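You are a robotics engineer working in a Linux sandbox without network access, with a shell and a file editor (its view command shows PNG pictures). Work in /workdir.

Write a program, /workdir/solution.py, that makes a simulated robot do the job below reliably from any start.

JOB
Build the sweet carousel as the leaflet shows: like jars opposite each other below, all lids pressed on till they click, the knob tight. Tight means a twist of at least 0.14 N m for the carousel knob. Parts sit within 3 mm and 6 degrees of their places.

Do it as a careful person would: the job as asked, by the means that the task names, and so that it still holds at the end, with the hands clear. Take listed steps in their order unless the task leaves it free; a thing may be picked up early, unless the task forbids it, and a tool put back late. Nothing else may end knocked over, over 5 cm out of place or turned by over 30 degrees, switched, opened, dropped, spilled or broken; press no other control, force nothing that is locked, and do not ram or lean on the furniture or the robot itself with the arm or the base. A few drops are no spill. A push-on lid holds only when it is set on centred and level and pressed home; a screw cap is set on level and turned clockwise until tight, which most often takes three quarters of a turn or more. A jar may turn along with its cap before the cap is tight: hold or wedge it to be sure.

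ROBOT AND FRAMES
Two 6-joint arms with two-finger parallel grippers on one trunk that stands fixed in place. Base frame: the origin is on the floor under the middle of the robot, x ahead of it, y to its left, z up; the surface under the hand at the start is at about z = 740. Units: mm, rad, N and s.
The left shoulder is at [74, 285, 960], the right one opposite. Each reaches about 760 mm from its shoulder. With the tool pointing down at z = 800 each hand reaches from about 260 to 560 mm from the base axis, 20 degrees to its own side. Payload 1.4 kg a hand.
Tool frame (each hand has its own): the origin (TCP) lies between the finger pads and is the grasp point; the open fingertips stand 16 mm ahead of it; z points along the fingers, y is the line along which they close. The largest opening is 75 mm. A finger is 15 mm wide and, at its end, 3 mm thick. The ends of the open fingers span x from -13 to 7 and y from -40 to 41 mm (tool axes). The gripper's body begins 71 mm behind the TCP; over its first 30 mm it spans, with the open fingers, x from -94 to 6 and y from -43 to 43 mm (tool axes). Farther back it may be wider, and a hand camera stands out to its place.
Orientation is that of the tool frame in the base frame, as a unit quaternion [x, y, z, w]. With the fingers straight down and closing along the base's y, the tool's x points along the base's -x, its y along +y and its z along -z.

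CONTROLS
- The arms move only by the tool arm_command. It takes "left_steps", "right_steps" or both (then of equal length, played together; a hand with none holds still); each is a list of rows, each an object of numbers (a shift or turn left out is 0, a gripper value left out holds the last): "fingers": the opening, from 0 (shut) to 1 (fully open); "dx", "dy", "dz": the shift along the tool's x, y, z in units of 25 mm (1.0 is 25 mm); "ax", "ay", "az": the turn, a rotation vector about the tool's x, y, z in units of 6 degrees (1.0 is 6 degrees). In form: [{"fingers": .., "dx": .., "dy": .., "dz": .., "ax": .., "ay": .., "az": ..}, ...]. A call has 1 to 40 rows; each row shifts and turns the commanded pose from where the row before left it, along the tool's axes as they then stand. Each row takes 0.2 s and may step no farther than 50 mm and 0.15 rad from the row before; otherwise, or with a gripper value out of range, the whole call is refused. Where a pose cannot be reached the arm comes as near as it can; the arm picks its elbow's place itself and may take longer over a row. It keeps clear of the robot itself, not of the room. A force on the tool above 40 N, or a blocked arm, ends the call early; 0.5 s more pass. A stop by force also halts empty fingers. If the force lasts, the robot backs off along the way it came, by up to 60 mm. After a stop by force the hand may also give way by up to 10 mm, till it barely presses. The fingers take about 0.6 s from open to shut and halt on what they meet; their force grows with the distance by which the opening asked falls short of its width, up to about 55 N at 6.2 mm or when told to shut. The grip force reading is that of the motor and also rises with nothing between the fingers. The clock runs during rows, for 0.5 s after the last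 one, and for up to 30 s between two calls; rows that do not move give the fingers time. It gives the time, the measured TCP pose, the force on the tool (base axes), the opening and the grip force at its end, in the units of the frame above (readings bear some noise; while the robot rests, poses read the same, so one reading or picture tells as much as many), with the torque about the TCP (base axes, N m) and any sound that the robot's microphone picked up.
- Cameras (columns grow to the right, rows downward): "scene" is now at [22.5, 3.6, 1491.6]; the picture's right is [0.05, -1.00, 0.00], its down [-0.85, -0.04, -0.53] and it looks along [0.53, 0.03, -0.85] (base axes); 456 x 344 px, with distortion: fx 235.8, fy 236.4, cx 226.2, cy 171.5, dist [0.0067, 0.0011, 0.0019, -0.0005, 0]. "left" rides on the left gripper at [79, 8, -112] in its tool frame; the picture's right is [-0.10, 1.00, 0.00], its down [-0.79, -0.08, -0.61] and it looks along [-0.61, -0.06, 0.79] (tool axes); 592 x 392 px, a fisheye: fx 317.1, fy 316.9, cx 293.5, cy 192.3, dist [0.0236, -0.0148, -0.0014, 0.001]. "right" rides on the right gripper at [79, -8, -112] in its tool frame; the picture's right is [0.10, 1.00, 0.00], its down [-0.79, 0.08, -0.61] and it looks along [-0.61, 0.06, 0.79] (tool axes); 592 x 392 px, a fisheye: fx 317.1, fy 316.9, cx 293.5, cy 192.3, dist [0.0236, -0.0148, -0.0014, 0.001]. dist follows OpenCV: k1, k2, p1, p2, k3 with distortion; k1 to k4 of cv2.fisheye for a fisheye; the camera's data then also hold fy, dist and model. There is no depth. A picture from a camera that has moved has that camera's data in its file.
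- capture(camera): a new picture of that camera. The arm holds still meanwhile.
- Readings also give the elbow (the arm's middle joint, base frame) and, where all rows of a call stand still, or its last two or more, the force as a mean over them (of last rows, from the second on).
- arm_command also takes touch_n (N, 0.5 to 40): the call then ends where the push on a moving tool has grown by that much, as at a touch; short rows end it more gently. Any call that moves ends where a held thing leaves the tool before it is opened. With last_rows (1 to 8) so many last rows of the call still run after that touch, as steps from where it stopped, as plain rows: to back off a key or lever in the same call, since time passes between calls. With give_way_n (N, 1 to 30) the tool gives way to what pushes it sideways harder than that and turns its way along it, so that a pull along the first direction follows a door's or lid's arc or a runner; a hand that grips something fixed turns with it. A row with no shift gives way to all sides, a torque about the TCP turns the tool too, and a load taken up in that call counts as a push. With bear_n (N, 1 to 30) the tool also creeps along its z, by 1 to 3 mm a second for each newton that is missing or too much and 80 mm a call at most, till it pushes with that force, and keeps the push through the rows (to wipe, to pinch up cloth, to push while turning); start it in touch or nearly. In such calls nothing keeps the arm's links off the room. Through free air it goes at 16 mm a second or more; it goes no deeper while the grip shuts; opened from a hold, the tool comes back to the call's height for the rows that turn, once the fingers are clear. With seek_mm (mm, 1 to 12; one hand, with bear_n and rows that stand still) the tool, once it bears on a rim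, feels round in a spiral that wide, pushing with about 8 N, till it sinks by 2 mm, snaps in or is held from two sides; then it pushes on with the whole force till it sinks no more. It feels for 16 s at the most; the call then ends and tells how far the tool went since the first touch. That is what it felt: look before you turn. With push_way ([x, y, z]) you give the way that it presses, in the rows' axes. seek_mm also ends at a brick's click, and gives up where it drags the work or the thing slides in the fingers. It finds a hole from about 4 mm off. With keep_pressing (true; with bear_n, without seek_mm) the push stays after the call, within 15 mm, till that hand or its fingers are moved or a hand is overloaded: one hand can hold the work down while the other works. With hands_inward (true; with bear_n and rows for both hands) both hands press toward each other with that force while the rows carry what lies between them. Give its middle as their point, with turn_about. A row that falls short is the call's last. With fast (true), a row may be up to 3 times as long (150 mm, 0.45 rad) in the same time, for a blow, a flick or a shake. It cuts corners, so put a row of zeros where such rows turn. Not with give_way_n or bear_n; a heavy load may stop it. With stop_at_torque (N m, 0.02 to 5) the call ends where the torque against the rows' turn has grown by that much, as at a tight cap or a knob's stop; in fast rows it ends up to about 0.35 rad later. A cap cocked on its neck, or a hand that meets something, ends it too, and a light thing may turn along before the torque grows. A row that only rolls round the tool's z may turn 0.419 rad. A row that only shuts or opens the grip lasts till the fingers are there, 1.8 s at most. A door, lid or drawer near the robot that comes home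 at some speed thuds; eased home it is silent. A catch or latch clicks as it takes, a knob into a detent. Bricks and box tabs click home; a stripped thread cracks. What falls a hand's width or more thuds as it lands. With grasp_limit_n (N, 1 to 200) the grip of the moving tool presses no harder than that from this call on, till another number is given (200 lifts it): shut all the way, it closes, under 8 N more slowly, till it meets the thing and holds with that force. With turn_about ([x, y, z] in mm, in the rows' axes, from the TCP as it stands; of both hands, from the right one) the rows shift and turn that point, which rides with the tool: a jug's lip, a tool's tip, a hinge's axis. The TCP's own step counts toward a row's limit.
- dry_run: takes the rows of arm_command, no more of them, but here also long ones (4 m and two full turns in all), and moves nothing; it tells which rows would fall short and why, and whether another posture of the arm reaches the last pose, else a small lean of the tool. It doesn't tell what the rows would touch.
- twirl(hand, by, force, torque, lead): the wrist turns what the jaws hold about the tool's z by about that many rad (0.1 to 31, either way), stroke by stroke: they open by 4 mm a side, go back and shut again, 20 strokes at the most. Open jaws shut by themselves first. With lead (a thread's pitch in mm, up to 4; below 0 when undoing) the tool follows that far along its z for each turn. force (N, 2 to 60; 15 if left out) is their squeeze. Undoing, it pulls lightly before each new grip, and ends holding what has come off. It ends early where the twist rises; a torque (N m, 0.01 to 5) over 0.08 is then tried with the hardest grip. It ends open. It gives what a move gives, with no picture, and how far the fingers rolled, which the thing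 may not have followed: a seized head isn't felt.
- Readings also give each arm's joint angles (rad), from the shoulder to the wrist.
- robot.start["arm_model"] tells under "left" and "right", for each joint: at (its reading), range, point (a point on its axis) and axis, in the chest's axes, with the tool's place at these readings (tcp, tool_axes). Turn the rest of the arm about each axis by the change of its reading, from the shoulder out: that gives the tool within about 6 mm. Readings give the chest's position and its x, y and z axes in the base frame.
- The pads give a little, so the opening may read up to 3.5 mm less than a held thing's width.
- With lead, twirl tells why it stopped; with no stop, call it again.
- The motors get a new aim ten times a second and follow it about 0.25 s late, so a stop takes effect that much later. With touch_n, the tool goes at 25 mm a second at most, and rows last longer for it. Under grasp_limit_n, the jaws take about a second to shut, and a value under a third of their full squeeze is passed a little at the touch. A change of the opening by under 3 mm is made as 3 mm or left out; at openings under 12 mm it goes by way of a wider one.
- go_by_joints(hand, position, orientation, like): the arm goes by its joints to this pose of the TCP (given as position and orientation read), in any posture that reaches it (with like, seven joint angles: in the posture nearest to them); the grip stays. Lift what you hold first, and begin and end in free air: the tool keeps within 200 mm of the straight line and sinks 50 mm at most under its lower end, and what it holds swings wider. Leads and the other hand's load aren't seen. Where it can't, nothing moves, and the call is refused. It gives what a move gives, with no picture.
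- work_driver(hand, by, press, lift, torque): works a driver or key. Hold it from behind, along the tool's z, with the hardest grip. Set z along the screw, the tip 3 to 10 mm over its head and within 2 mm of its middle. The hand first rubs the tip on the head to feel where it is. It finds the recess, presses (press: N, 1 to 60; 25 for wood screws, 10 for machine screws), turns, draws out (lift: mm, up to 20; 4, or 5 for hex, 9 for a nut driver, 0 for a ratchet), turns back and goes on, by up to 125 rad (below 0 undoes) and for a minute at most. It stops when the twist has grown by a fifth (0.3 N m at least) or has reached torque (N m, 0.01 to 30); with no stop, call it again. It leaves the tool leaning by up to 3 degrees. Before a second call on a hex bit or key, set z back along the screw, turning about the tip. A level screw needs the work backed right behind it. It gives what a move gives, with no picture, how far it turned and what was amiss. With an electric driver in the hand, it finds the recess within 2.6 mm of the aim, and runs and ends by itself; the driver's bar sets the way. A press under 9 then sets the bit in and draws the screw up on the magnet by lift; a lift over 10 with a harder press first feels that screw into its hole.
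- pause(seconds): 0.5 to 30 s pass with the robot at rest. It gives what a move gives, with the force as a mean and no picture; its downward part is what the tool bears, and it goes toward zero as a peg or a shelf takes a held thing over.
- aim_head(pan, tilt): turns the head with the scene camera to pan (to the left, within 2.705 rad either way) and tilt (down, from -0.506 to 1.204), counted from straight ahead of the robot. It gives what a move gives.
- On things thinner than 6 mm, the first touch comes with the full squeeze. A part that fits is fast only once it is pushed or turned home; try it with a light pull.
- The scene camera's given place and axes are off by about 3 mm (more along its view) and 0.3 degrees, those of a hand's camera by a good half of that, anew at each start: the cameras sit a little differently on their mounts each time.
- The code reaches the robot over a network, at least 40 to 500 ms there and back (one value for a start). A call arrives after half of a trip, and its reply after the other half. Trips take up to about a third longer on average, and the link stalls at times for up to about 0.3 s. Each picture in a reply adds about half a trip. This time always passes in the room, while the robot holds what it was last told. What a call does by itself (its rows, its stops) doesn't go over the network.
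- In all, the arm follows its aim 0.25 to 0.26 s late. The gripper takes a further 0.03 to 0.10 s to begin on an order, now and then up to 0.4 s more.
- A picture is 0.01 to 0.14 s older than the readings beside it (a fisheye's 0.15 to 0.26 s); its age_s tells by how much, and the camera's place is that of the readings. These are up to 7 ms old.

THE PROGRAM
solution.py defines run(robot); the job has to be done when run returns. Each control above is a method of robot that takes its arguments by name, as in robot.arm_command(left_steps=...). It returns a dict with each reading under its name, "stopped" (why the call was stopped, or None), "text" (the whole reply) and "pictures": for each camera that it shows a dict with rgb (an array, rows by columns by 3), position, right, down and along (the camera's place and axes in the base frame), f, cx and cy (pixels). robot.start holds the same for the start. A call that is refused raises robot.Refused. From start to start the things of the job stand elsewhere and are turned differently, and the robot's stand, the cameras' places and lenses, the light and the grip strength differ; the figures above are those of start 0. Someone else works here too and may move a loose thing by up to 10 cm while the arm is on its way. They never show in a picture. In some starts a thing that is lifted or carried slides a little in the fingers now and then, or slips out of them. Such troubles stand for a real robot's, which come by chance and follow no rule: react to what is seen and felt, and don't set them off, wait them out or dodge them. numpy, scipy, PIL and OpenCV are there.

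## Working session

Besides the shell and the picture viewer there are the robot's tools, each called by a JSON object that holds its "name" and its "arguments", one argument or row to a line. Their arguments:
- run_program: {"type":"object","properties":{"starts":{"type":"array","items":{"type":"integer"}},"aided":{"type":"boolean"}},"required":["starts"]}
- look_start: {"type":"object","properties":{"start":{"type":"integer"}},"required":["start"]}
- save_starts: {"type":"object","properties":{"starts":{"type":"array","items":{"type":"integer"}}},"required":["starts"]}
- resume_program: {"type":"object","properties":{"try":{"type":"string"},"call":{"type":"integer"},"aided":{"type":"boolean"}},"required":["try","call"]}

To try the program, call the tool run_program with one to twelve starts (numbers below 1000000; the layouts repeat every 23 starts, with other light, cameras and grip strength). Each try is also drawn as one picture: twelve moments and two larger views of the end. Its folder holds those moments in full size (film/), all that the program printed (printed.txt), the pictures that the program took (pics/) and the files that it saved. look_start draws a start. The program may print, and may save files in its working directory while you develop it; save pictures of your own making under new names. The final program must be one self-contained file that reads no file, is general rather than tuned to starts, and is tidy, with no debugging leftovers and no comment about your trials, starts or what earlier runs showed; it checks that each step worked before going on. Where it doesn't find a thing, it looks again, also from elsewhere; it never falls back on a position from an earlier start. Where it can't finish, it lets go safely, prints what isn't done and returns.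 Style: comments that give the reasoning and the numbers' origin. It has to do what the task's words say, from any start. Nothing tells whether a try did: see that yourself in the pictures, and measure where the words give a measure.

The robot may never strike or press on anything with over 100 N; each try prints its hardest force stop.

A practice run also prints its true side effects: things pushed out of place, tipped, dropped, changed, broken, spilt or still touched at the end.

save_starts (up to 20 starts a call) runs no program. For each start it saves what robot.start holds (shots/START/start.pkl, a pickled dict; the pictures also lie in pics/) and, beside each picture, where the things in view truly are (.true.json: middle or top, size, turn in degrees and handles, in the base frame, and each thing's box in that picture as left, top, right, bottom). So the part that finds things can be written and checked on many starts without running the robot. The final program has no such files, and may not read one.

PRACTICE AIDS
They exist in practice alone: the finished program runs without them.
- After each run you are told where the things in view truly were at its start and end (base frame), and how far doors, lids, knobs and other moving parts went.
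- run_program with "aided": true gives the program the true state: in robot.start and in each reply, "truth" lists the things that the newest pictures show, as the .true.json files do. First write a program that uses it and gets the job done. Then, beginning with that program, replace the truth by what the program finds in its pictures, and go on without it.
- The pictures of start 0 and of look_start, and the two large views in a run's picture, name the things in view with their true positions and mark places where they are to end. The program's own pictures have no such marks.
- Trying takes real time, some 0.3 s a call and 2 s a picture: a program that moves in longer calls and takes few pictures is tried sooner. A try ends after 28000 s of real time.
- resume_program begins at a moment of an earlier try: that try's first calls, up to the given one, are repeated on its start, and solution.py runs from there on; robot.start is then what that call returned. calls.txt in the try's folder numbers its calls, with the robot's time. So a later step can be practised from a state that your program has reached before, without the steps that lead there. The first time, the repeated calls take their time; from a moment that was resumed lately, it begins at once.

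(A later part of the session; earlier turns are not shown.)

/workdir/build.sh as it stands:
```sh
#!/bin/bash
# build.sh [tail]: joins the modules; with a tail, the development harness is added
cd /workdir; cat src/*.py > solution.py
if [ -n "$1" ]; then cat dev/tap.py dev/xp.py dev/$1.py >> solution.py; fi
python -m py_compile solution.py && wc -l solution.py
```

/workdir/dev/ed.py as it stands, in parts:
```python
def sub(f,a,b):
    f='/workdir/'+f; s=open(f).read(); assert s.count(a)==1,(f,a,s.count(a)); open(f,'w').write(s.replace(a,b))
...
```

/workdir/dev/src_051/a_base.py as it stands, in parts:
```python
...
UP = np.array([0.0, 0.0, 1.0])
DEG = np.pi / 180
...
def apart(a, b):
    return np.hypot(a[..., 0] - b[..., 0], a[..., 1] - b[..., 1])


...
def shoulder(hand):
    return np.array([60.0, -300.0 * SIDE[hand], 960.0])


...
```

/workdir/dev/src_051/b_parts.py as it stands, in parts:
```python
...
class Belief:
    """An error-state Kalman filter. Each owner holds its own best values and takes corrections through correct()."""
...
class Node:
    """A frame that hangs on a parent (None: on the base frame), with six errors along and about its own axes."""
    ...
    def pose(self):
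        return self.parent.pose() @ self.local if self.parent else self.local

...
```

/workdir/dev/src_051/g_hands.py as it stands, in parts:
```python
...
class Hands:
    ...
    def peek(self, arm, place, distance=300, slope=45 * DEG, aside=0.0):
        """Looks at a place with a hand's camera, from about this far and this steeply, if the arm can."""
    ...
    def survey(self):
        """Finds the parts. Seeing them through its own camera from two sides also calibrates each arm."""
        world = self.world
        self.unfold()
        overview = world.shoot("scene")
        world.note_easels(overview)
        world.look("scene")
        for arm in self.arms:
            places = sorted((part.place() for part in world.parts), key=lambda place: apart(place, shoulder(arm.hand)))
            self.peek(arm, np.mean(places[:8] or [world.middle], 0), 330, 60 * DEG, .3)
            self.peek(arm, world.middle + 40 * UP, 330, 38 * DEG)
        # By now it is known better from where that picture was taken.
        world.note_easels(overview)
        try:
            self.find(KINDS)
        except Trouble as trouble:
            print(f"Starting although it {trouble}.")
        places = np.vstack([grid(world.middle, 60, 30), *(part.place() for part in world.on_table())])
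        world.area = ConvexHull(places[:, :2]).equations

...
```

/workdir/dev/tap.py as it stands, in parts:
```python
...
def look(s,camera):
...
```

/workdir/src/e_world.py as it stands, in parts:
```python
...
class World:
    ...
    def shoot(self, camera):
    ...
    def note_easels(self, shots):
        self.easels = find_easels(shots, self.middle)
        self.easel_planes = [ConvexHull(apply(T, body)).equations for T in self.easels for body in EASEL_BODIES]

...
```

```bash
cd /workdir && cat src/d_arm.py
```

```text
# ---------------------------------------------------------------- an arm

FULL_OPENING = 75.0
FINGERTIP = np.array([6.5, 0, 16])      # the corner of the fingers that is lowest when the tool leans
# The joints are springs (N m / rad) with dry friction, so each stops short of its command by a dead band (rad), which
# grows with each N m that the joint bears, give or take a scatter. All were fitted to readings of moves and pushes.
STIFFNESS = np.array([80, 80, 80, 10, 10, 10.0])
DEAD_BAND, DEAD_BAND_PER_NM = np.array([[3.4, .6, 4.2, 3.6, 2.8, 3.6], [0, 1.2, .5, 2.7, 19, 0]]) / 1000
SCATTER = np.array([2.5, 5, 5.5, 6.5, 4, 4]) / 1000
# Mean and spread of the error model: the stand's shift (mm) and tilt; each joint's zero; the links' bending per N m
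# at joints 2 to 5; each joint's backlash; and a small rest in each joint that changes as the arm moves on.
ARM_ERRORS = np.r_[np.zeros(12), .001, .002, .006, .004, np.full(6, -.001), np.zeros(6)]
ARM_SPREADS = np.r_[6, 4, 4, .012, .018, .005, np.full(6, .035), .003, .003, .006, .008, np.full(12, .0015)]


def blob(middle, radius=0.0, half_height=0.0, rounding=0.0):
    """Everything that can collide is an upright cylinder with a rounded skin; a ball is one of no size."""
    return [*middle, radius, half_height, rounding]


def gaps(a, b):
    """The distance between each of the blobs a and each of the blobs b; below zero where they overlap."""
    a, b = a[:, None], b[None]
    across = apart(a, b) - a[..., 3] - b[..., 3]
    up = abs(a[..., 2] - b[..., 2]) - a[..., 4] - b[..., 4]
    return (np.hypot(np.maximum(across, 0), np.maximum(up, 0)) + np.minimum(np.maximum(across, up), 0)
            - a[..., 5] - b[..., 5])


def finger_balls():
    """One finger, its inner face at y = 0: a wedge 15 mm wide and 3 thick at its end, 70 wide and 22 thick near its
    root, where it flares out to the body's width."""
    balls = [(-70, 12, -57, 9), (-87, 13, -61, 8)]
    for z in (14.5, 6, -3, -13, -25, -39, -54):
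        r = np.interp(z, (-55, 14.5), (11, 1.5))
        near, far = 7 - r, np.interp(z, (-62, -43, -11, 15), (-66, -52, -31, -8.6)) + r
        balls += [(x, r, z, r) for x in np.linspace(near, far, 3 if z > -10 else 4)]
    return np.array(balls)


FINGER = finger_balls()
# The camera's stalk, the gripper's body as the task gives it, and the wrist behind it.
BODY = np.array([(x, 0, -125, 9) for x in (50, 30, 10)]
                + [(x, y, -80, 15) for x in (-79, -56, -32, -9) for y in (-28, 0, 28)]
                + [(x, y, -67, 4) for x in (-90, -44, 2) for y in (-39, -13, 13, 39)]
                + [(-44, 0, -125, 36), (-44, 0, -168, 40)], float)


class Drive:
    """How to command an arm so that its joints come to rest where they should. Rows are only steps from the robot's
    own aim, which can't be read and creeps a little with each call. A Kalman filter follows that aim, a passing offset
    of each joint and its friction (as a share of the usual), from where moves in free air end."""

    def __init__(self, hand, pose):
        self.hand, self.aim = hand, pose
        self.offset, self.friction = np.zeros(6), np.ones(6)
        self.sense = np.zeros(6)    # which way each joint last moved, from -1 to 1
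        self.cov = np.zeros((18, 18))
        self.cov[12:, 12:] = .15 ** 2 * (1 + np.eye(6))
        self.doubt(.5)

    def doubt(self, shift, turned=None):
        """The aim may have moved by so many mm, and have turned by 5 mrad for each unless the angle is given."""
        spread = adjoint(self.aim) * np.repeat([shift, shift / 200 if turned is None else turned], 3)
        self.cov[:6, :6] += spread @ spread.T

    def command(self, q, dead_band):
        return q + self.offset + self.friction * dead_band * self.sense

    def learn(self, q, dead_band):
        """The arm has come to rest in free air. q: the joint readings, less the joints' give under the load."""
        fade = np.repeat([1, .85, 1], 6)
        self.offset *= .85
        self.cov = self.cov * np.outer(fade, fade) + np.diag(np.repeat([0, .0015, 0], 6) ** 2)
        T, points, axes = forward(self.hand, self.command(q, dead_band))
        off, rates = T @ invert(self.aim), joint_motions(points, axes)
        mapping = np.hstack([np.eye(6), -rates, -rates * dead_band * self.sense])
        noise = rates * SCATTER ** 2 @ rates.T + np.diag(play(.1, .1) ** 2)
        gain = self.cov @ mapping.T @ np.linalg.inv(mapping @ self.cov @ mapping.T + noise)
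        change = gain @ np.r_[off[:3, 3], rotvec(off[:3, :3])]
        self.cov -= gain @ mapping @ self.cov
        self.aim = nudge(change[:6]) @ self.aim
        self.offset += change[6:12]
        self.friction = np.clip(self.friction + change[12:], .3, 2)

    def rows_to(self, goal):
        """The rows that take the aim to this pose; each may hold 50 mm and 0.15 rad."""
        step, self.aim = invert(self.aim) @ goal, goal
        n = int(max(np.linalg.norm(step[:3, 3]) / 49, np.linalg.norm(rotvec(step[:3, :3])) / .147)) + 1
        piece = rotvec(step[:3, :3]) / n
        shifts = [step[:3, 3] @ nudge(np.r_[0, 0, 0, i * piece])[:3, :3] / n for i in range(n)]
        rows = [np.r_[shift / 25, piece / (6 * DEG)].tolist() for shift in shifts]
        return [dict(zip(("dx", "dy", "dz", "ax", "ay", "az"), row)) for row in rows]


class Arm:
    """Knows where its tool truly is, as far as the belief does, and moves it there."""

    def __init__(self, robot, belief, hand):
        self.robot, self.belief, self.hand = robot, belief, hand
        self.errors = ARM_ERRORS.copy()
        belief.add(self, ARM_SPREADS)
        self.held, self.q, self.push = None, None, 0.0
        self.last_lid = None    # the lid that the hand touched last; a click may come as late as when it lets go
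        self.read(robot.start)
        self.drive = Drive(hand, self.read_pose)
        self.mount = invert(self.read_pose) @ camera_frame(robot.start["pictures"][hand])
        self.camera = Node(belief, self, self.mount, play(1.6, 2, .2, .2))
        self.body = np.vstack([[*apply(self.mount, [0, 0, -9]), 17], BODY])

    def read(self, reply):
        self.read_pose = frame(reply[self.hand + "_position"],
                               Rotation.from_quat(reply[self.hand + "_orientation"]).as_matrix())
        self.opening = reply[self.hand + "_gripper_width"]
        if self.last_lid and re.search("snap|click", str(reply.get("heard"))):
            self.last_lid.clicked = True
        self.set_joints(inverse(self.hand, self.read_pose))

    def set_joints(self, q):
        if self.q is not None:
            # The model's small rest is forgotten over a third of a radian of joint travel.
            kept, rest = np.exp(-np.linalg.norm(q - self.q) / .35), slice(self.states.stop - 6, self.states.stop)
            self.errors[-6:] *= kept
            self.belief.replace(rest, kept * np.eye(len(self.belief.cov))[rest])
            self.belief.cov[rest, rest] += np.diag((1 - kept ** 2) * ARM_SPREADS[-6:] ** 2)
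        self.q, self.known = q, None

    def correct(self, change):
        self.errors += change
        self.known = None

    def load(self, q, push=0.0):
        """Joint torques from the weight of what is held, and from pushing down with the fingertips."""
        T, points, axes = forward(self.hand, q)
        weight = self.held.kind.weight if self.held else 0
        return joint_torques(points, axes, apply(T, [0, 0, 8] if self.held else FINGERTIP), (push - weight) * UP)

    def burden(self, q):
        """Joint torques from the weight of the arm and of what it holds."""
        T, points, axes = forward(self.hand, q)
        torque = self.load(q)
        # Rough weights (N) of the upper arm, forearm, wrist and gripper, each borne by the joints before it.
        for joints, at, weight in ((2, points[1:3].mean(0), 15), (3, points[2:4].mean(0), 10),
                                   (4, points[4], 9), (5, points[5] + 80 * T[:3, 2], 7)):
            torque[:joints] += joint_torques(points, axes, at, -weight * UP)[:joints]
        return torque

    def dead_band(self, q):
        return DEAD_BAND + DEAD_BAND_PER_NM * abs(self.burden(q))

    def effects(self, q):
        """How the true joint angles depend on the errors that follow the stand's."""
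        return np.hstack([np.eye(6), np.diag(self.burden(q))[:, 1:5], np.diag(self.drive.sense), np.eye(6)])

    def stand(self):
        return frame(shoulder(self.hand)) @ nudge(self.errors[:6]) @ frame(-shoulder(self.hand))

    def pose(self):
        if self.known is None:
            self.known = self.stand() @ forward(self.hand, self.q + self.effects(self.q) @ self.errors[6:])[0]
        return self.known

    def motion(self):
        effects = self.effects(self.q)
        _, points, axes = forward(self.hand, self.q + effects @ self.errors[6:])
        J = np.zeros((6, len(self.belief.cov)))
        J[:, self.states] = np.hstack([adjoint(frame(shoulder(self.hand))),
                                       adjoint(self.stand()) @ joint_motions(points, axes) @ effects])
        return J

    def true_joints(self, T):
        return inverse(self.hand, invert(self.stand()) @ T)

    def joints_for(self, T):
        """The joint readings at which the tool truly stands at T."""
        q = self.true_joints(T)
        return q - self.effects(q) @ self.errors[6:]

    def room_in_joints(self, T):
        """How far (rad) the joints stay from their stops at T. An elbow within 0.16 rad of straight counts as one."""
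        q = self.true_joints(T) - self.errors[6:12]
        return min((q - Q_LOW).min(), (Q_HIGH - q).min(), q[2] - .4)

    def shakiness(self, T):
        """A cost for an elbow under 0.5 rad from straight, where friction lets the hand stray by 10 mm."""
        return (max(.75 - self.true_joints(T)[2] + self.errors[8], 0) / .15) ** 2

    def balls(self, T, opening):
        """The fingers, at one opening or several, and the rest of the arm as balls (x, y, z, radius), with the tool
        at T. The upper arm's four balls come last."""
        fingers = np.vstack([(FINGER + [0, width / 2, 0, 0]) * [1, side, 1, 1]
                             for width in np.ravel(opening) for side in (1, -1)])
        _, points, axes = forward(self.hand, inverse(self.hand, T))
        # The fifth joint's motor and its bracket stand out from the wrist, on the side away from the camera.
        out = -SIDE[self.hand] * axes[4]
        links = [(*(points[4] + 66 * out), 38), (*(points[3:5].mean(0) + 45 * out), 38)]
        links += [(*(points[i] + u * (points[i + 1] - points[i])), 48) for i in (2, 1) for u in (.25, .5, .75, 1)]
        fingers, body = (np.c_[apply(T, b[:, :3]), b[:, 3]] for b in (fingers, self.body))
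        return fingers, np.vstack([body, links])

    def lowest(self, T, opening):
        """The height of the fingers' lowest point."""
        return min(z - radius for _, _, z, radius in self.balls(T, opening)[0])

    def send(self, aims, opening=None, **options):
        """Plays these commanded poses, at least a row for each; 40 rows fit into a call."""
        drive, rows = self.drive, []
        for aim in aims:
            rows += drive.rows_to(aim)
        if opening is not None:
            rows[0]["fingers"] = float(np.clip(opening / FULL_OPENING, 0, 1))
        for first in range(0, len(rows), 40):
            reply = self.robot.arm_command(**{self.hand + "_steps": rows[first:first + 40]}, **options)
            self.read(reply)
            drive.doubt(.2, 0)
            if "out of reach" in reply["text"]:
                drive.doubt(15)
            if reply["stopped"]:
                # After a stop the robot aims at where it stands.
                drive.aim, drive.sense, self.push = self.read_pose, np.zeros(6), 0.0
                drive.doubt(3)
                raise Trouble(f"the {self.hand} arm was stopped: {reply['stopped']}")
        return reply

    def follow(self, poses, opening=None, free=True, push=0.0, rest=1):
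        """Moves through these true tool poses, pushing down with so many newtons (one figure, or one for each pose).
        Each joint is commanded ahead by its dead band and by its give under the load. free: it ends in free air."""
        # A row that only moves the fingers lasts till they are there.
        drive, before = self.drive, self.q - self.load(self.q, self.push) / STIFFNESS
        aims = [] if opening is None else [drive.aim]
        for T, self.push in zip(poses, np.broadcast_to(push, len(poses))):
            q = self.joints_for(T)
            q -= self.load(q, self.push) / STIFFNESS
            drive.sense, before = np.clip(drive.sense + (q - before) / .003, -1, 1), q
            aims.append(forward(self.hand, drive.command(q, self.dead_band(q)))[0])
        reply = self.send(aims + aims[-1:] * rest, opening)
        if free and self.short_of(poses[-1]) > 8:
            # Either the aim was lost or something is in the way; both call for starting from where the hand is.
            drive.doubt(15)
        if free:
            drive.learn(self.q - self.load(self.q) / STIFFNESS, self.dead_band(self.q))
        return reply

    def short_of(self, T):
        return np.linalg.norm(self.pose()[:3, 3] - T[:3, 3])

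    def move(self, T, step=12, **options):
        """A straight move that starts and ends gently, with rows of this many mm at the most."""
        return self.follow(self.eased(partial(between, self.pose(), T), step), **options)

    def eased(self, path, step):
        """Poses along path(0..1). A radian of turning counts as 300 mm and one of the elbow as 200: near full stretch
        the elbow must swing far for each millimetre, which sets the arm rocking unless it is done slowly."""
        shares = np.linspace(0, 1, 7)
        poses = [path(u) for u in shares]
        whole = invert(poses[0]) @ poses[-1]
        length = max(np.linalg.norm(whole[:3, 3]), 300 * np.linalg.norm(rotvec(whole[:3, :3])), 1)
        way = np.r_[0, np.cumsum(np.maximum(length / 6, 200 * abs(np.diff([self.true_joints(T)[2] for T in poses]))))]
        return [path(u) for u in np.interp(way[-1] * pace(way[-1] / step), way, shares)]

    def swing(self, stops, step):
        """Poses for swinging about the shoulder from each of these poses to the next."""
        legs = [(a, b) for a, b in zip(stops, stops[1:]) if not np.allclose(a, b)] or [(stops[0], stops[-1])]
        return [T for leg in legs for T in self.eased(partial(swung, self.hand, *leg), step)]

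    def strength(self, T):
        """The hardest push (N) at T: an arm counts as blocked once its command runs 130 mm or 0.43 rad ahead."""
        q = self.joints_for(T)
        step = invert(forward(self.hand, q)[0]) @ forward(self.hand, q - self.load(q, 20) / STIFFNESS)[0]
        return 20 * min(125 / np.linalg.norm(step[:3, 3]), .41 / np.linalg.norm(rotvec(step[:3, :3])))

    def grip(self, opening, **options):
        return self.send([self.drive.aim] * 2, opening, **options)


def between(A, B, u):
    """The pose at the share u of the straight way from A to B."""
    turned = nudge(np.r_[0, 0, 0, u * rotvec(A[:3, :3].T @ B[:3, :3])])[:3, :3]
    return frame(A[:3, 3] + u * (B[:3, 3] - A[:3, 3]), A[:3, :3] @ turned)


def pace(steps):
    """Shares up to 1 on a cosine's pace, for a way that is so many of its longest steps long."""
    n = max(3, int(np.ceil(np.pi / 2 * steps)))
    return (1 - np.cos(np.pi * np.arange(1, n + 1) / n)) / 2


def swung(hand, A, B, u):
    """The pose at the share u of a swing about the shoulder from A to B; it stays in reach where both ends are."""
    hub = frame(shoulder(hand))
    a, b = (bearing(T[:3, 3] - hub[:3, 3]) for T in (A, B))
    flat_a, flat_b = (frame(R=turn(2, -angle)) @ invert(hub) @ T for angle, T in ((a, A), (b, B)))
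    flat = between(flat_a, flat_b, u)
    # Far out it keeps to the chord, since an arc would bulge toward whatever stands behind the parts.
    flat[0, 3] = max(min(flat[0, 3], 350), flat[0, 3] * np.cos((b - a) / 2) / np.cos((b - a) * (u - .5)))
    return hub @ frame(R=turn(2, a + u * (b - a))) @ flat
```

```bash
cd /workdir && cat src/f_plan.py; ./tr.sh 051_start93 245 270
```

```text
# ---------------------------------------------------------------- planning

CLUTTER_TOP = TABLE + 75        # the tallest loose part, the sleeve
STRETCH = 72 * DEG              # as a lean, it stands for the hold that reaches farthest
TABLE_BLOB = blob((0, 0, 0), 1e4, TABLE)
# The robot's plate as a row of discs with two small ones for its corners, the arms' bases and the head's mast.
ROBOT_BLOBS = np.array([blob((PLATE[0] - 108, y, 0), 110, PLATE[2])
                        for y in np.linspace(108 - PLATE[1], PLATE[1] - 108, 13)]
                       + [blob((PLATE[0] - 18, side * (PLATE[1] - 18), 0), 24, PLATE[2]) for side in (1, -1)]
                       + [blob(shoulder(hand) + [0, y, -100], 58, 45) for hand in SIDE for y in (-45, 45)]
                       + [blob(shoulder(hand), 66, 45) for hand in SIDE] + [blob((-20, 0, 1200), 50, 400)])
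# The room that each tier takes up with its jars: radius, bottom and top above the table.
LADEN_TIERS = {"large tier": (98, 43, 122), "small tier": (82, 148, 215)}


def part_blobs(part, T):
    blobs, slant = [], np.sin(tilt(T))
    for radius, bottom, top in part.kind.solids:
        # A tipped cylinder is cut into slices that, seen from above, are no longer than its radius.
        n = 1 + int((top - bottom) * slant / radius)
        half = (top - bottom) / n / 2
        blobs += [blob(apply(T, [0, 0, bottom + (2 * i + 1) * half]), radius, half * abs(T[2, 2]) + radius * slant)
                  for i in range(n)]
    return blobs


def as_blobs(balls):
    return np.c_[balls[:, :3], np.zeros((len(balls), 2)), balls[:, 3]]


def fingertip_pose(point, heading, lean):
    R = attitude(heading, lean)
    return frame(point - R @ FINGERTIP, R)


def grasp_pose(place, kind, heading, lean):
    """The tool pose that holds a part standing at this place."""
    radius, usual, highest = kind.grip
    # The camera's middle is 156 mm from the fingertips, and level with them at a lean of 60 degrees. As it sinks,
    # the grip moves up to keep it 25 mm above the table, or at least 20.5.
    stretched = lean == STRETCH
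    lean = min(lean, 60 * DEG - np.arcsin(max((TABLE + 20.5 - place[2] - highest) / 156, -1)))
    # The pad lies ahead of the fingertips' corner by half a fingertip when the tool points down, and evenly about it
    # at 45 degrees. Where no more lean is to be had, the last bit of reach comes from pinching short of the middle.
    ahead = -radius / 3 if stretched else 7.5 * (lean / (45 * DEG) - 1)
    height = np.clip(TABLE + 25 - 156 * np.sin(60 * DEG - lean) - place[2], usual, highest)
    # Tipped backward, the other corner of the 15 mm wide fingertips is the lowest.
    height += 15 * np.sin(max(-lean, 0))
    return fingertip_pose(place + height * UP + ahead * ray(heading), heading, lean)


def usual_hold(kind, lean):
    """A part's pose in the tool after it was taken from the table with this lean."""
    return invert(grasp_pose(TABLE * UP, kind, 0.0, lean)) @ frame(TABLE * UP)


def side_hold(kind, lean):
    """The pose in the tool of a part taken while it lies. lean: that of the hand when the part is upright again.
    The middle of the pads is on its axis, as near its top as it can be gripped."""
    R = attitude(0, lean)
    return invert(frame((kind.grip[2] + 2) * UP - R @ [-1, 0, 10], R))


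def resting(kind, hold, tip):
    """A stand-in for a hold, which is upright when the part is tipped away from the wrist by this angle."""
    return hold @ frame(R=turn(2, heading_of(invert(hold)))) @ invert(tipped(kind, tip))


def tool_for(hold, place, heading):
    """The tool pose, at this heading, that stands a part with this pose in the tool upright at a place."""
    R = level(frame(R=attitude(heading, 0)) @ hold)[:3, :3] @ hold[:3, :3].T
    R = turn(2, heading - heading_of(R)) @ R
    return frame(place - R @ hold[:3, 3], R)


def heading_of(T):
    return bearing(T[:3, 1]) - np.pi / 2


def open_width(kind, spare=11):
    return min(FULL_OPENING, 2 * (kind.grip[0] + spare))


def hover_height(kind):
    """How far above its hold the hand waits: fingertips over the part's top, and far enough for an even descent."""
    return max(25, kind.height - kind.grip[1] + 8)


def hovering(kind, T):
    """Where the hand waits to take a part at T. With the steep lean that far parts need, it also stands up to 8 mm
    back, so that the elbow has a clear way to move as the hand comes down, and its friction a known side."""
    back = np.interp(np.pi - tilt(T), (45 * DEG, 55 * DEG), (0, 8))
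    return shifted(T, hover_height(kind) * UP - back * ray(heading_of(T)))


class Planner:
    """Answers where an arm has room, for the things as they are believed to stand when it is made, or as they will
    stand by the time that the leaflet calls for the kind named until."""

    def __init__(self, world, arm, until="washer"):
        self.arm, self.easel_room = arm, world.easel_room
        other = next(a for a in world.arms.values() if a is not arm)
        built = list(KINDS)[1:list(KINDS).index(until)]
        # A lid that has clicked is one piece with its jar.
        entries = [(part.parent if part.clicked else part, b) for part in world.parts
                   if part.chain()[-1].parent is not arm and not (part.name in built and world.loose(part))
                   for b in part_blobs(part, part.pose())]
        entries += [(None, blob(foot.place() + (bottom + top) / 2 * UP, radius, (top - bottom) / 2))
                    for name, (radius, bottom, top) in LADEN_TIERS.items() if name in built
                    for foot in world.named("foot")]
        entries += [("table", TABLE_BLOB)] + [(None, b) for b in ROBOT_BLOBS]
        self.owners, self.blobs = [owner for owner, _ in entries], np.array([b for _, b in entries])
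        self.other_arm = as_blobs(np.vstack(other.balls(other.pose(), other.opening)))[::2]

    def but(self, spared):
        return self.blobs[[not any(owner is s for s in spared) for owner in self.owners]]

    def blobs_at(self, T, opening):
        """The fingers, and the rest of the hand and forearm. The upper arm starts on the robot, so it is left out."""
        fingers, rest = self.arm.balls(T, opening)
        return as_blobs(fingers), as_blobs(rest[:-4])

    def room(self, T, opening, gone=(), touched=(), cargo=None):
        """The least gap of the arm with its tool at T. Parts that are gone do not count; those that are touched
        count for the arm but not for its fingers. cargo is a held part with its pose in the tool."""
        fingers, rest = self.blobs_at(T, opening)
        least = min(gaps(fingers, self.but((*gone, *touched))).min(), gaps(rest, self.but(gone)).min(),
                    self.easel_room(np.vstack([fingers, rest])).min())
        if gaps(rest, ROBOT_BLOBS).min() < 70:
            # The robot refuses poses in which, by its own readings, the hand comes within about 12 mm of it.
            as_read = self.blobs_at(forward(self.arm.hand, self.arm.joints_for(T))[0], opening)
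            least = min(least, gaps(np.vstack(as_read), ROBOT_BLOBS).min() - 12)
        if cargo:
            load = np.array(part_blobs(cargo[0], T @ cargo[1]))
            least = min(least, gaps(load, self.but(gone)).min(), self.easel_room(load).min())
        return least

    def strain(self, poses, opening, **spared):
        """A cost for standing at all of these poses: it grows as gaps and joint ranges run out; inf if they do."""
        joints = min(self.arm.room_in_joints(T) for T in poses)
        if joints < .05:
            return np.inf
        room = min(self.room(T, opening, **spared) for T in poses)
        # Reaching far across the robot's front takes the arm close by the other one.
        across = max(0, SIDE[self.arm.hand] * bearing(poses[0][:3, 3] - shoulder(self.arm.hand)) - 50 * DEG)
        shaky = max(self.arm.shakiness(T) for T in poses)
        return np.inf if room < 2 else .05 / joints + (8 / min(room, 25)) ** 2 + (across / (12 * DEG)) ** 2 + shaky

    def best_heading(self, place, poses_at, opening, aside=0.0, **spared):
        """The least strain and its heading. The arm likes to work in its own plane, unless it is to turn aside."""
        own = bearing(place - shoulder(self.arm.hand)) + aside
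        best = np.inf, own
        for off in np.outer([0, 7, 14, 22, 31, 41, 52, 65, 80, 100], [DEG, -DEG]).ravel()[1:]:
            if .6 * off ** 2 < best[0]:
                best = min(best, (.6 * off ** 2 + self.strain(poses_at(own + off), opening, **spared), own + off))
        return best

    def pick(self, part, lean, place=None, gone=()):
        """The least strain of taking a part (from another place, if given) with this lean, and the heading for it."""
        gone, place = (gone, part.place()) if place is None else ((part,), place)

        def poses(heading):
            T = grasp_pose(place, part.kind, heading, lean)
            return [T, hovering(part.kind, T)]

        # Nothing else may stand where the fingers pass as they shut.
        openings = open_width(part.kind, 7), 0
        strain, heading = self.best_heading(place, poses, openings, touched=(part, "table"), gone=gone)
        return strain + 2 * (lean == STRETCH), heading

    def setting(self, part, hold, seat):
        """The least strain of setting a part into a seat, the heading for it, and the height from which the part
        must slide down by itself: on the spindle, the gripper's body stops the hand early."""
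        place, top, options = seat.place(), max(seat.catches, default=0), []
        # On the table it does no harm if the camera touches first and the part is let go a few millimetres up.
        hold, spare = resting(part.kind, hold, seat.tip), 0 if seat.host else 5
        # A slide of up to 80 mm makes no sound, and it starts 20 mm or more below the last catch.
        for slide in range(0, int(np.clip(min(seat.catches, default=0) - 20, 0, 80)) + 1, 10):
            heights = top + 22, slide + spare
            strain, heading = self.best_heading(
                place, lambda heading: [tool_for(hold, place + height * UP, heading) for height in heights],
                open_width(part.kind, 7), seat.aside, gone=(part,), touched=(seat.host or "table",))
            options.append((strain + slide / 30, heading, slide))
            if strain < .5:
                break
        return cheapest(options)

    def route(self, goal, opening):
        """Tool poses that lead to the goal with the most room, up to 30 mm, by the shortest of a few detours."""
        arm, start = self.arm, self.arm.pose()
        cargo = arm.held and (arm.held, arm.held.local)
        hub = shoulder(arm.hand)

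        def room(T):
            others = gaps(as_blobs(np.vstack(arm.balls(T, opening)))[::3], self.other_arm).min() - 20
            return min(self.room(T, opening, cargo=cargo), others)

        def via(T, radius, height):
            out = min(radius, apart(T[:3, 3], hub)) * ray(bearing(T[:3, 3] - hub))
            return frame([*(hub + out)[:2], max(height, T[2, 3])], T[:3, :3])

        def unwound(T):
            return frame(T[:3, 3], attitude(bearing(T[:3, 3] - hub), 35 * DEG))

        def astray(T):
            return shifted(T, dice.normal(100 * UP - 50 * ray(heading_of(T)), 60))

        def length(stops):
            return sum(np.linalg.norm(a[:3, 3] - b[:3, 3]) for a, b in zip(stops, stops[1:]))

        ways, dice = [[start, goal]], np.random.default_rng(0)
        for radius, height in itertools.product((900, 420, 340, 270), (0, 900, 960, 1010, 1060)):
            a, b = via(start, radius, height), via(goal, radius, height)
            ways += [[start, a, goal], [start, b, goal], [start, a, b, goal]]
        ways.sort(key=length)
        # Between two far-turned holds of the wrist, the short way round may lead through its stops.
        ways += [[start, unwound(via(start, 340, height)), unwound(via(goal, 340, height)), goal]
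                 for height in (930, 1010)]
        # Where the carousel blocks all plain detours, random ones find a way round it.
        plain = len(ways)
        for _ in range(150):
            a, b = astray(start), astray(goal)
            ways += [[start, via(b, 340, 1010), b, goal], [start, a, via(a, 340, 1010), goal], [start, a, b, goal]]
        # Near either end the path need only be as free as that end is, and gain room as it leaves it.
        ends = [(T[:3, 3], np.array([room(T) - 2, arm.room_in_joints(T) - .02])) for T in (start, goal)]
        best = -22, None
        for i, stops in enumerate(ways):
            poses, spare = arm.swing(stops, 32), np.inf
            for T in poses[::-4] + poses:
                needs = [free + np.linalg.norm(T[:3, 3] - end) / [7, 400] for end, free in ends]
                gap, joints = np.min([(30, 0), *needs], 0)
                spare = min(spare, room(T) - gap) if arm.room_in_joints(T) >= joints else -np.inf
                if spare <= best[0]:
                    break
            else:
                best = spare, poses
            if best[0] >= (0 if i < plain else -5):
                break
        if best[1] is None:
            raise Trouble(f"the {arm.hand} arm has no free way")
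        return best[1]
[251 560s] TEXT right hand out of reach, approached as far as the arm can: row 3 (row 3: the arm would meet the robot's body; short by 9.0 mm and 0.0 
[252 560s] TEXT right hand out of reach, approached as far as the arm can: row 1 (row 1: the arm would meet the robot's body; short by 8.0 mm and 0.0 
[254 563s] reach right miss [-4.6 -2.2 -92.3] hd 80 down 25 q3 2.58 err[2.9 -1.6 0.5] t0
[254 563s] PRINT Trying again, as the hand stopped short of the white lid.
[254 563s] bring right wl3[228 -296 740] 25 seat[413 -38 848]
[257 568s] TEXT right hand out of reach, approached as far as the arm can: row 4 (row 4: the arm would meet the robot's body; short by 20.0 mm and 0.0
[260 573s] TEXT right hand out of reach, approached as far as the arm can: row 3 (row 3: the arm would meet the robot's body; short by 8.0 mm and 0.0 
[261 574s] TEXT right hand out of reach, approached as far as the arm can: row 3 (row 3: the arm would meet the robot's body; short by 10.0 mm and 0.0
[263 576s] reach right miss [2.2 0.8 -92.9] hd 80 down 25 q3 2.56 err[2.5 -1.9 0.5] t0
[263 576s] PRINT Trying again, as the hand stopped short of the white lid.
[263 576s] bring left wl3[228 -296 740] 50 seat[413 -38 848]
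[269 604s] look left wl3:0.5/0 n 5
[270 606s] reach left miss [2.1 0.5 2.8] hd -41 down 50 q3 1.02 err[2.7 -1.1 0.5] t0
```

```bash
cd /workdir && PYTHONPATH=dev python - <<'E'
from ed import *
sub('src/g_hands.py','''        overview = world.shoot("scene")
        world.note_easels(overview)
        world.look("scene")
        for arm in self.arms:
            places = sorted((part.place() for part in world.parts), key=lambda place: apart(place, shoulder(arm.hand)))
            self.peek(arm, np.mean(places[:8] or [world.middle], 0), 330, 60 * DEG, .3)
            self.peek(arm, world.middle + 40 * UP, 330, 38 * DEG)
        # By now it is known better from where that picture was taken.
        world.note_easels(overview)
''','''        shots = [world.shoot("scene")]
        world.note_easels(shots)
        world.look("scene")
        for arm in self.arms:
            places = sorted((part.place() for part in world.parts), key=lambda place: apart(place, shoulder(arm.hand)))
            nearest = np.mean(places[:8] or [world.middle], 0)
            for place, slope, aside in ((nearest, 60 * DEG, .3), (world.middle + 40 * UP, 38 * DEG, 0)):
                shot = self.peek(arm, place, 330, slope, aside)
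                if shot:
                    # The picture is kept, so its camera must not move on with the arm.
                    shot.camera = Node(Belief(), None, shot.camera.pose(), np.zeros(6))
                    shots.append(shot)
        world.note_easels(shots)
''')
E
awk 'length>120' src/*.py; cat dev/t8.py; grep -n "easel" dev/tap.py dev/xp.py; sed -n 1,200p dev/tap.py | head -120
```

```text
def main(robot): whole(robot)


# ======== development harness
import pickle, io, os, time, traceback, sys
np.set_printoptions(suppress=True,precision=1,linewidth=220)
NAME={"small jar lid":"blue lid","carousel knob":"knob",'carousel foot':'foot','nylon washer':'washer','large carousel tier':'large tier','small carousel tier':'small tier','lemon drop jar':'lemon jar','grape drop jar':'grape jar','mint drop jar':'mint jar','spindle sleeve':'sleeve','large jar lid':'white lid'}
class Tap:
    def __init__(s,r): s.r=r; s.start=r.start; s.Refused=r.Refused; s.LOG=[('start',None,r.start)]; s.n=0; s.truth=r.start.get('truth'); s.t=0; s.f=open('trace.txt','w')
    def say(s,*a): print(f'[{s.n} {s.t:.0f}s]',*a,file=s.f,flush=True)
    def __getattr__(s,name):
        def f(**k):
            r=getattr(s.r,name)(**k); s.n+=1; s.LOG.append((name,k,r)); s.t=r.get('time',s.t)
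            if r.get('truth'): s.truth=r['truth']
            for l in r['text'].split('\n'):
                if name!='capture' and l and ('out of reach' in l or not l.startswith(('left','right','chest','head','time','stops so far'))): s.say('  TEXT',l[:400])
            return r
        return f
class Pk(pickle.Pickler):
    def persistent_id(s,o):
        if isinstance(o,Tap): return 'tap'
        if isinstance(o,type) and globals().get(o.__name__) is o and o.__module__==Tap.__module__: return o.__name__
        if isinstance(o,Kind): return (['kind:'+n for n in KINDS if KINDS[n] is o]+['kinx:'+n for n in UPTURNED if UPTURNED[n] is o])[0]
class Upk(pickle.Unpickler):
    def persistent_load(s,i): return TAP if i=='tap' else KINDS[i[5:]] if i.startswith('kind:') else UPTURNED[i[5:]] if i.startswith('kinx:') else globals()[i]
def checkpoint(b,tag):
    with open(f'ck_{tag}.pkl','wb') as f: Pk(f).dump((TAP.n,b))
    TAP.say('CHECKPOINT',tag)
def restore(path):
    n,b=Upk(open(path,'rb')).load(); TAP.n=n; return b
def short(p): return p.name[0]+p.name.split()[-1][0]+str([q for q in p.belief.owners if getattr(q,'name',0)==p.name].index(p))
_look=World.look
def look(s,camera):
    before={p:p.place() for p in s.parts}
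    shot=_look(s,camera); im=cv2.resize(shot.image[...,::-1].astype(np.uint8),None,fx=1.5,fy=1.5,interpolation=cv2.INTER_CUBIC)
    for p,line in s.outlines(shot,[p for p in s.parts if p.sighting and not p.lost]).items():
        uv=shot.trace(p.pose(),line)[0]
        for u in uv[shot.shows(uv,p.parent is not shot.camera.parent)]: cv2.circle(im,tuple(np.round(((u+.5)*1.5-.5)*16).astype(int).tolist()),10,(255,255,0) if p.sighting.share else (0,0,255),-1,cv2.LINE_AA,4)
    cv2.imwrite(f'o{TAP.n:03d}.jpg',im if camera=='scene' else im[::-1,::-1])
    def jump(p): return 999 if p not in before else np.linalg.norm(p.place()-before[p])
    TAP.say('  look',camera,' '.join('%s:%.1f/%d'%(short(p),p.sighting.share,p.sighting.surprise)+('*%d'%jump(p) if jump(p)>5 else '')+'!'*int(p.lost) for p in s.parts if p.sighting and (p.sighting.share<.6 or p.sighting.surprise>8 or isinstance(p.parent,Arm) or jump(p)>5)),'n',sum(s.seen(p) for p in s.parts))
    return shot
World.look=look
def true(name,near=None):
    c=[t for t in TAP.truth or [] if NAME.get(t['name'],t['name'])==name]
    if near is not None and c: c=[min(c,key=lambda t:np.linalg.norm(np.array(t['centre'])-near))]
    return [(t['centre'],t['foot_top_z'],t['tilt'],t['yaw']) for t in c]
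def run(robot):
    global TAP
    TAP=Tap(robot)
    try: main(TAP)
    except Exception: traceback.print_exc(file=sys.stdout); traceback.print_exc(file=TAP.f)
    finally: pickle.dump(TAP.LOG,open('log.pkl','wb')); TAP.f.close()
```

```bash
cd /workdir && ./build.sh t8 && rm -rf dev/src_052 && cp -r src dev/src_052
```

```text
2682 solution.py
```

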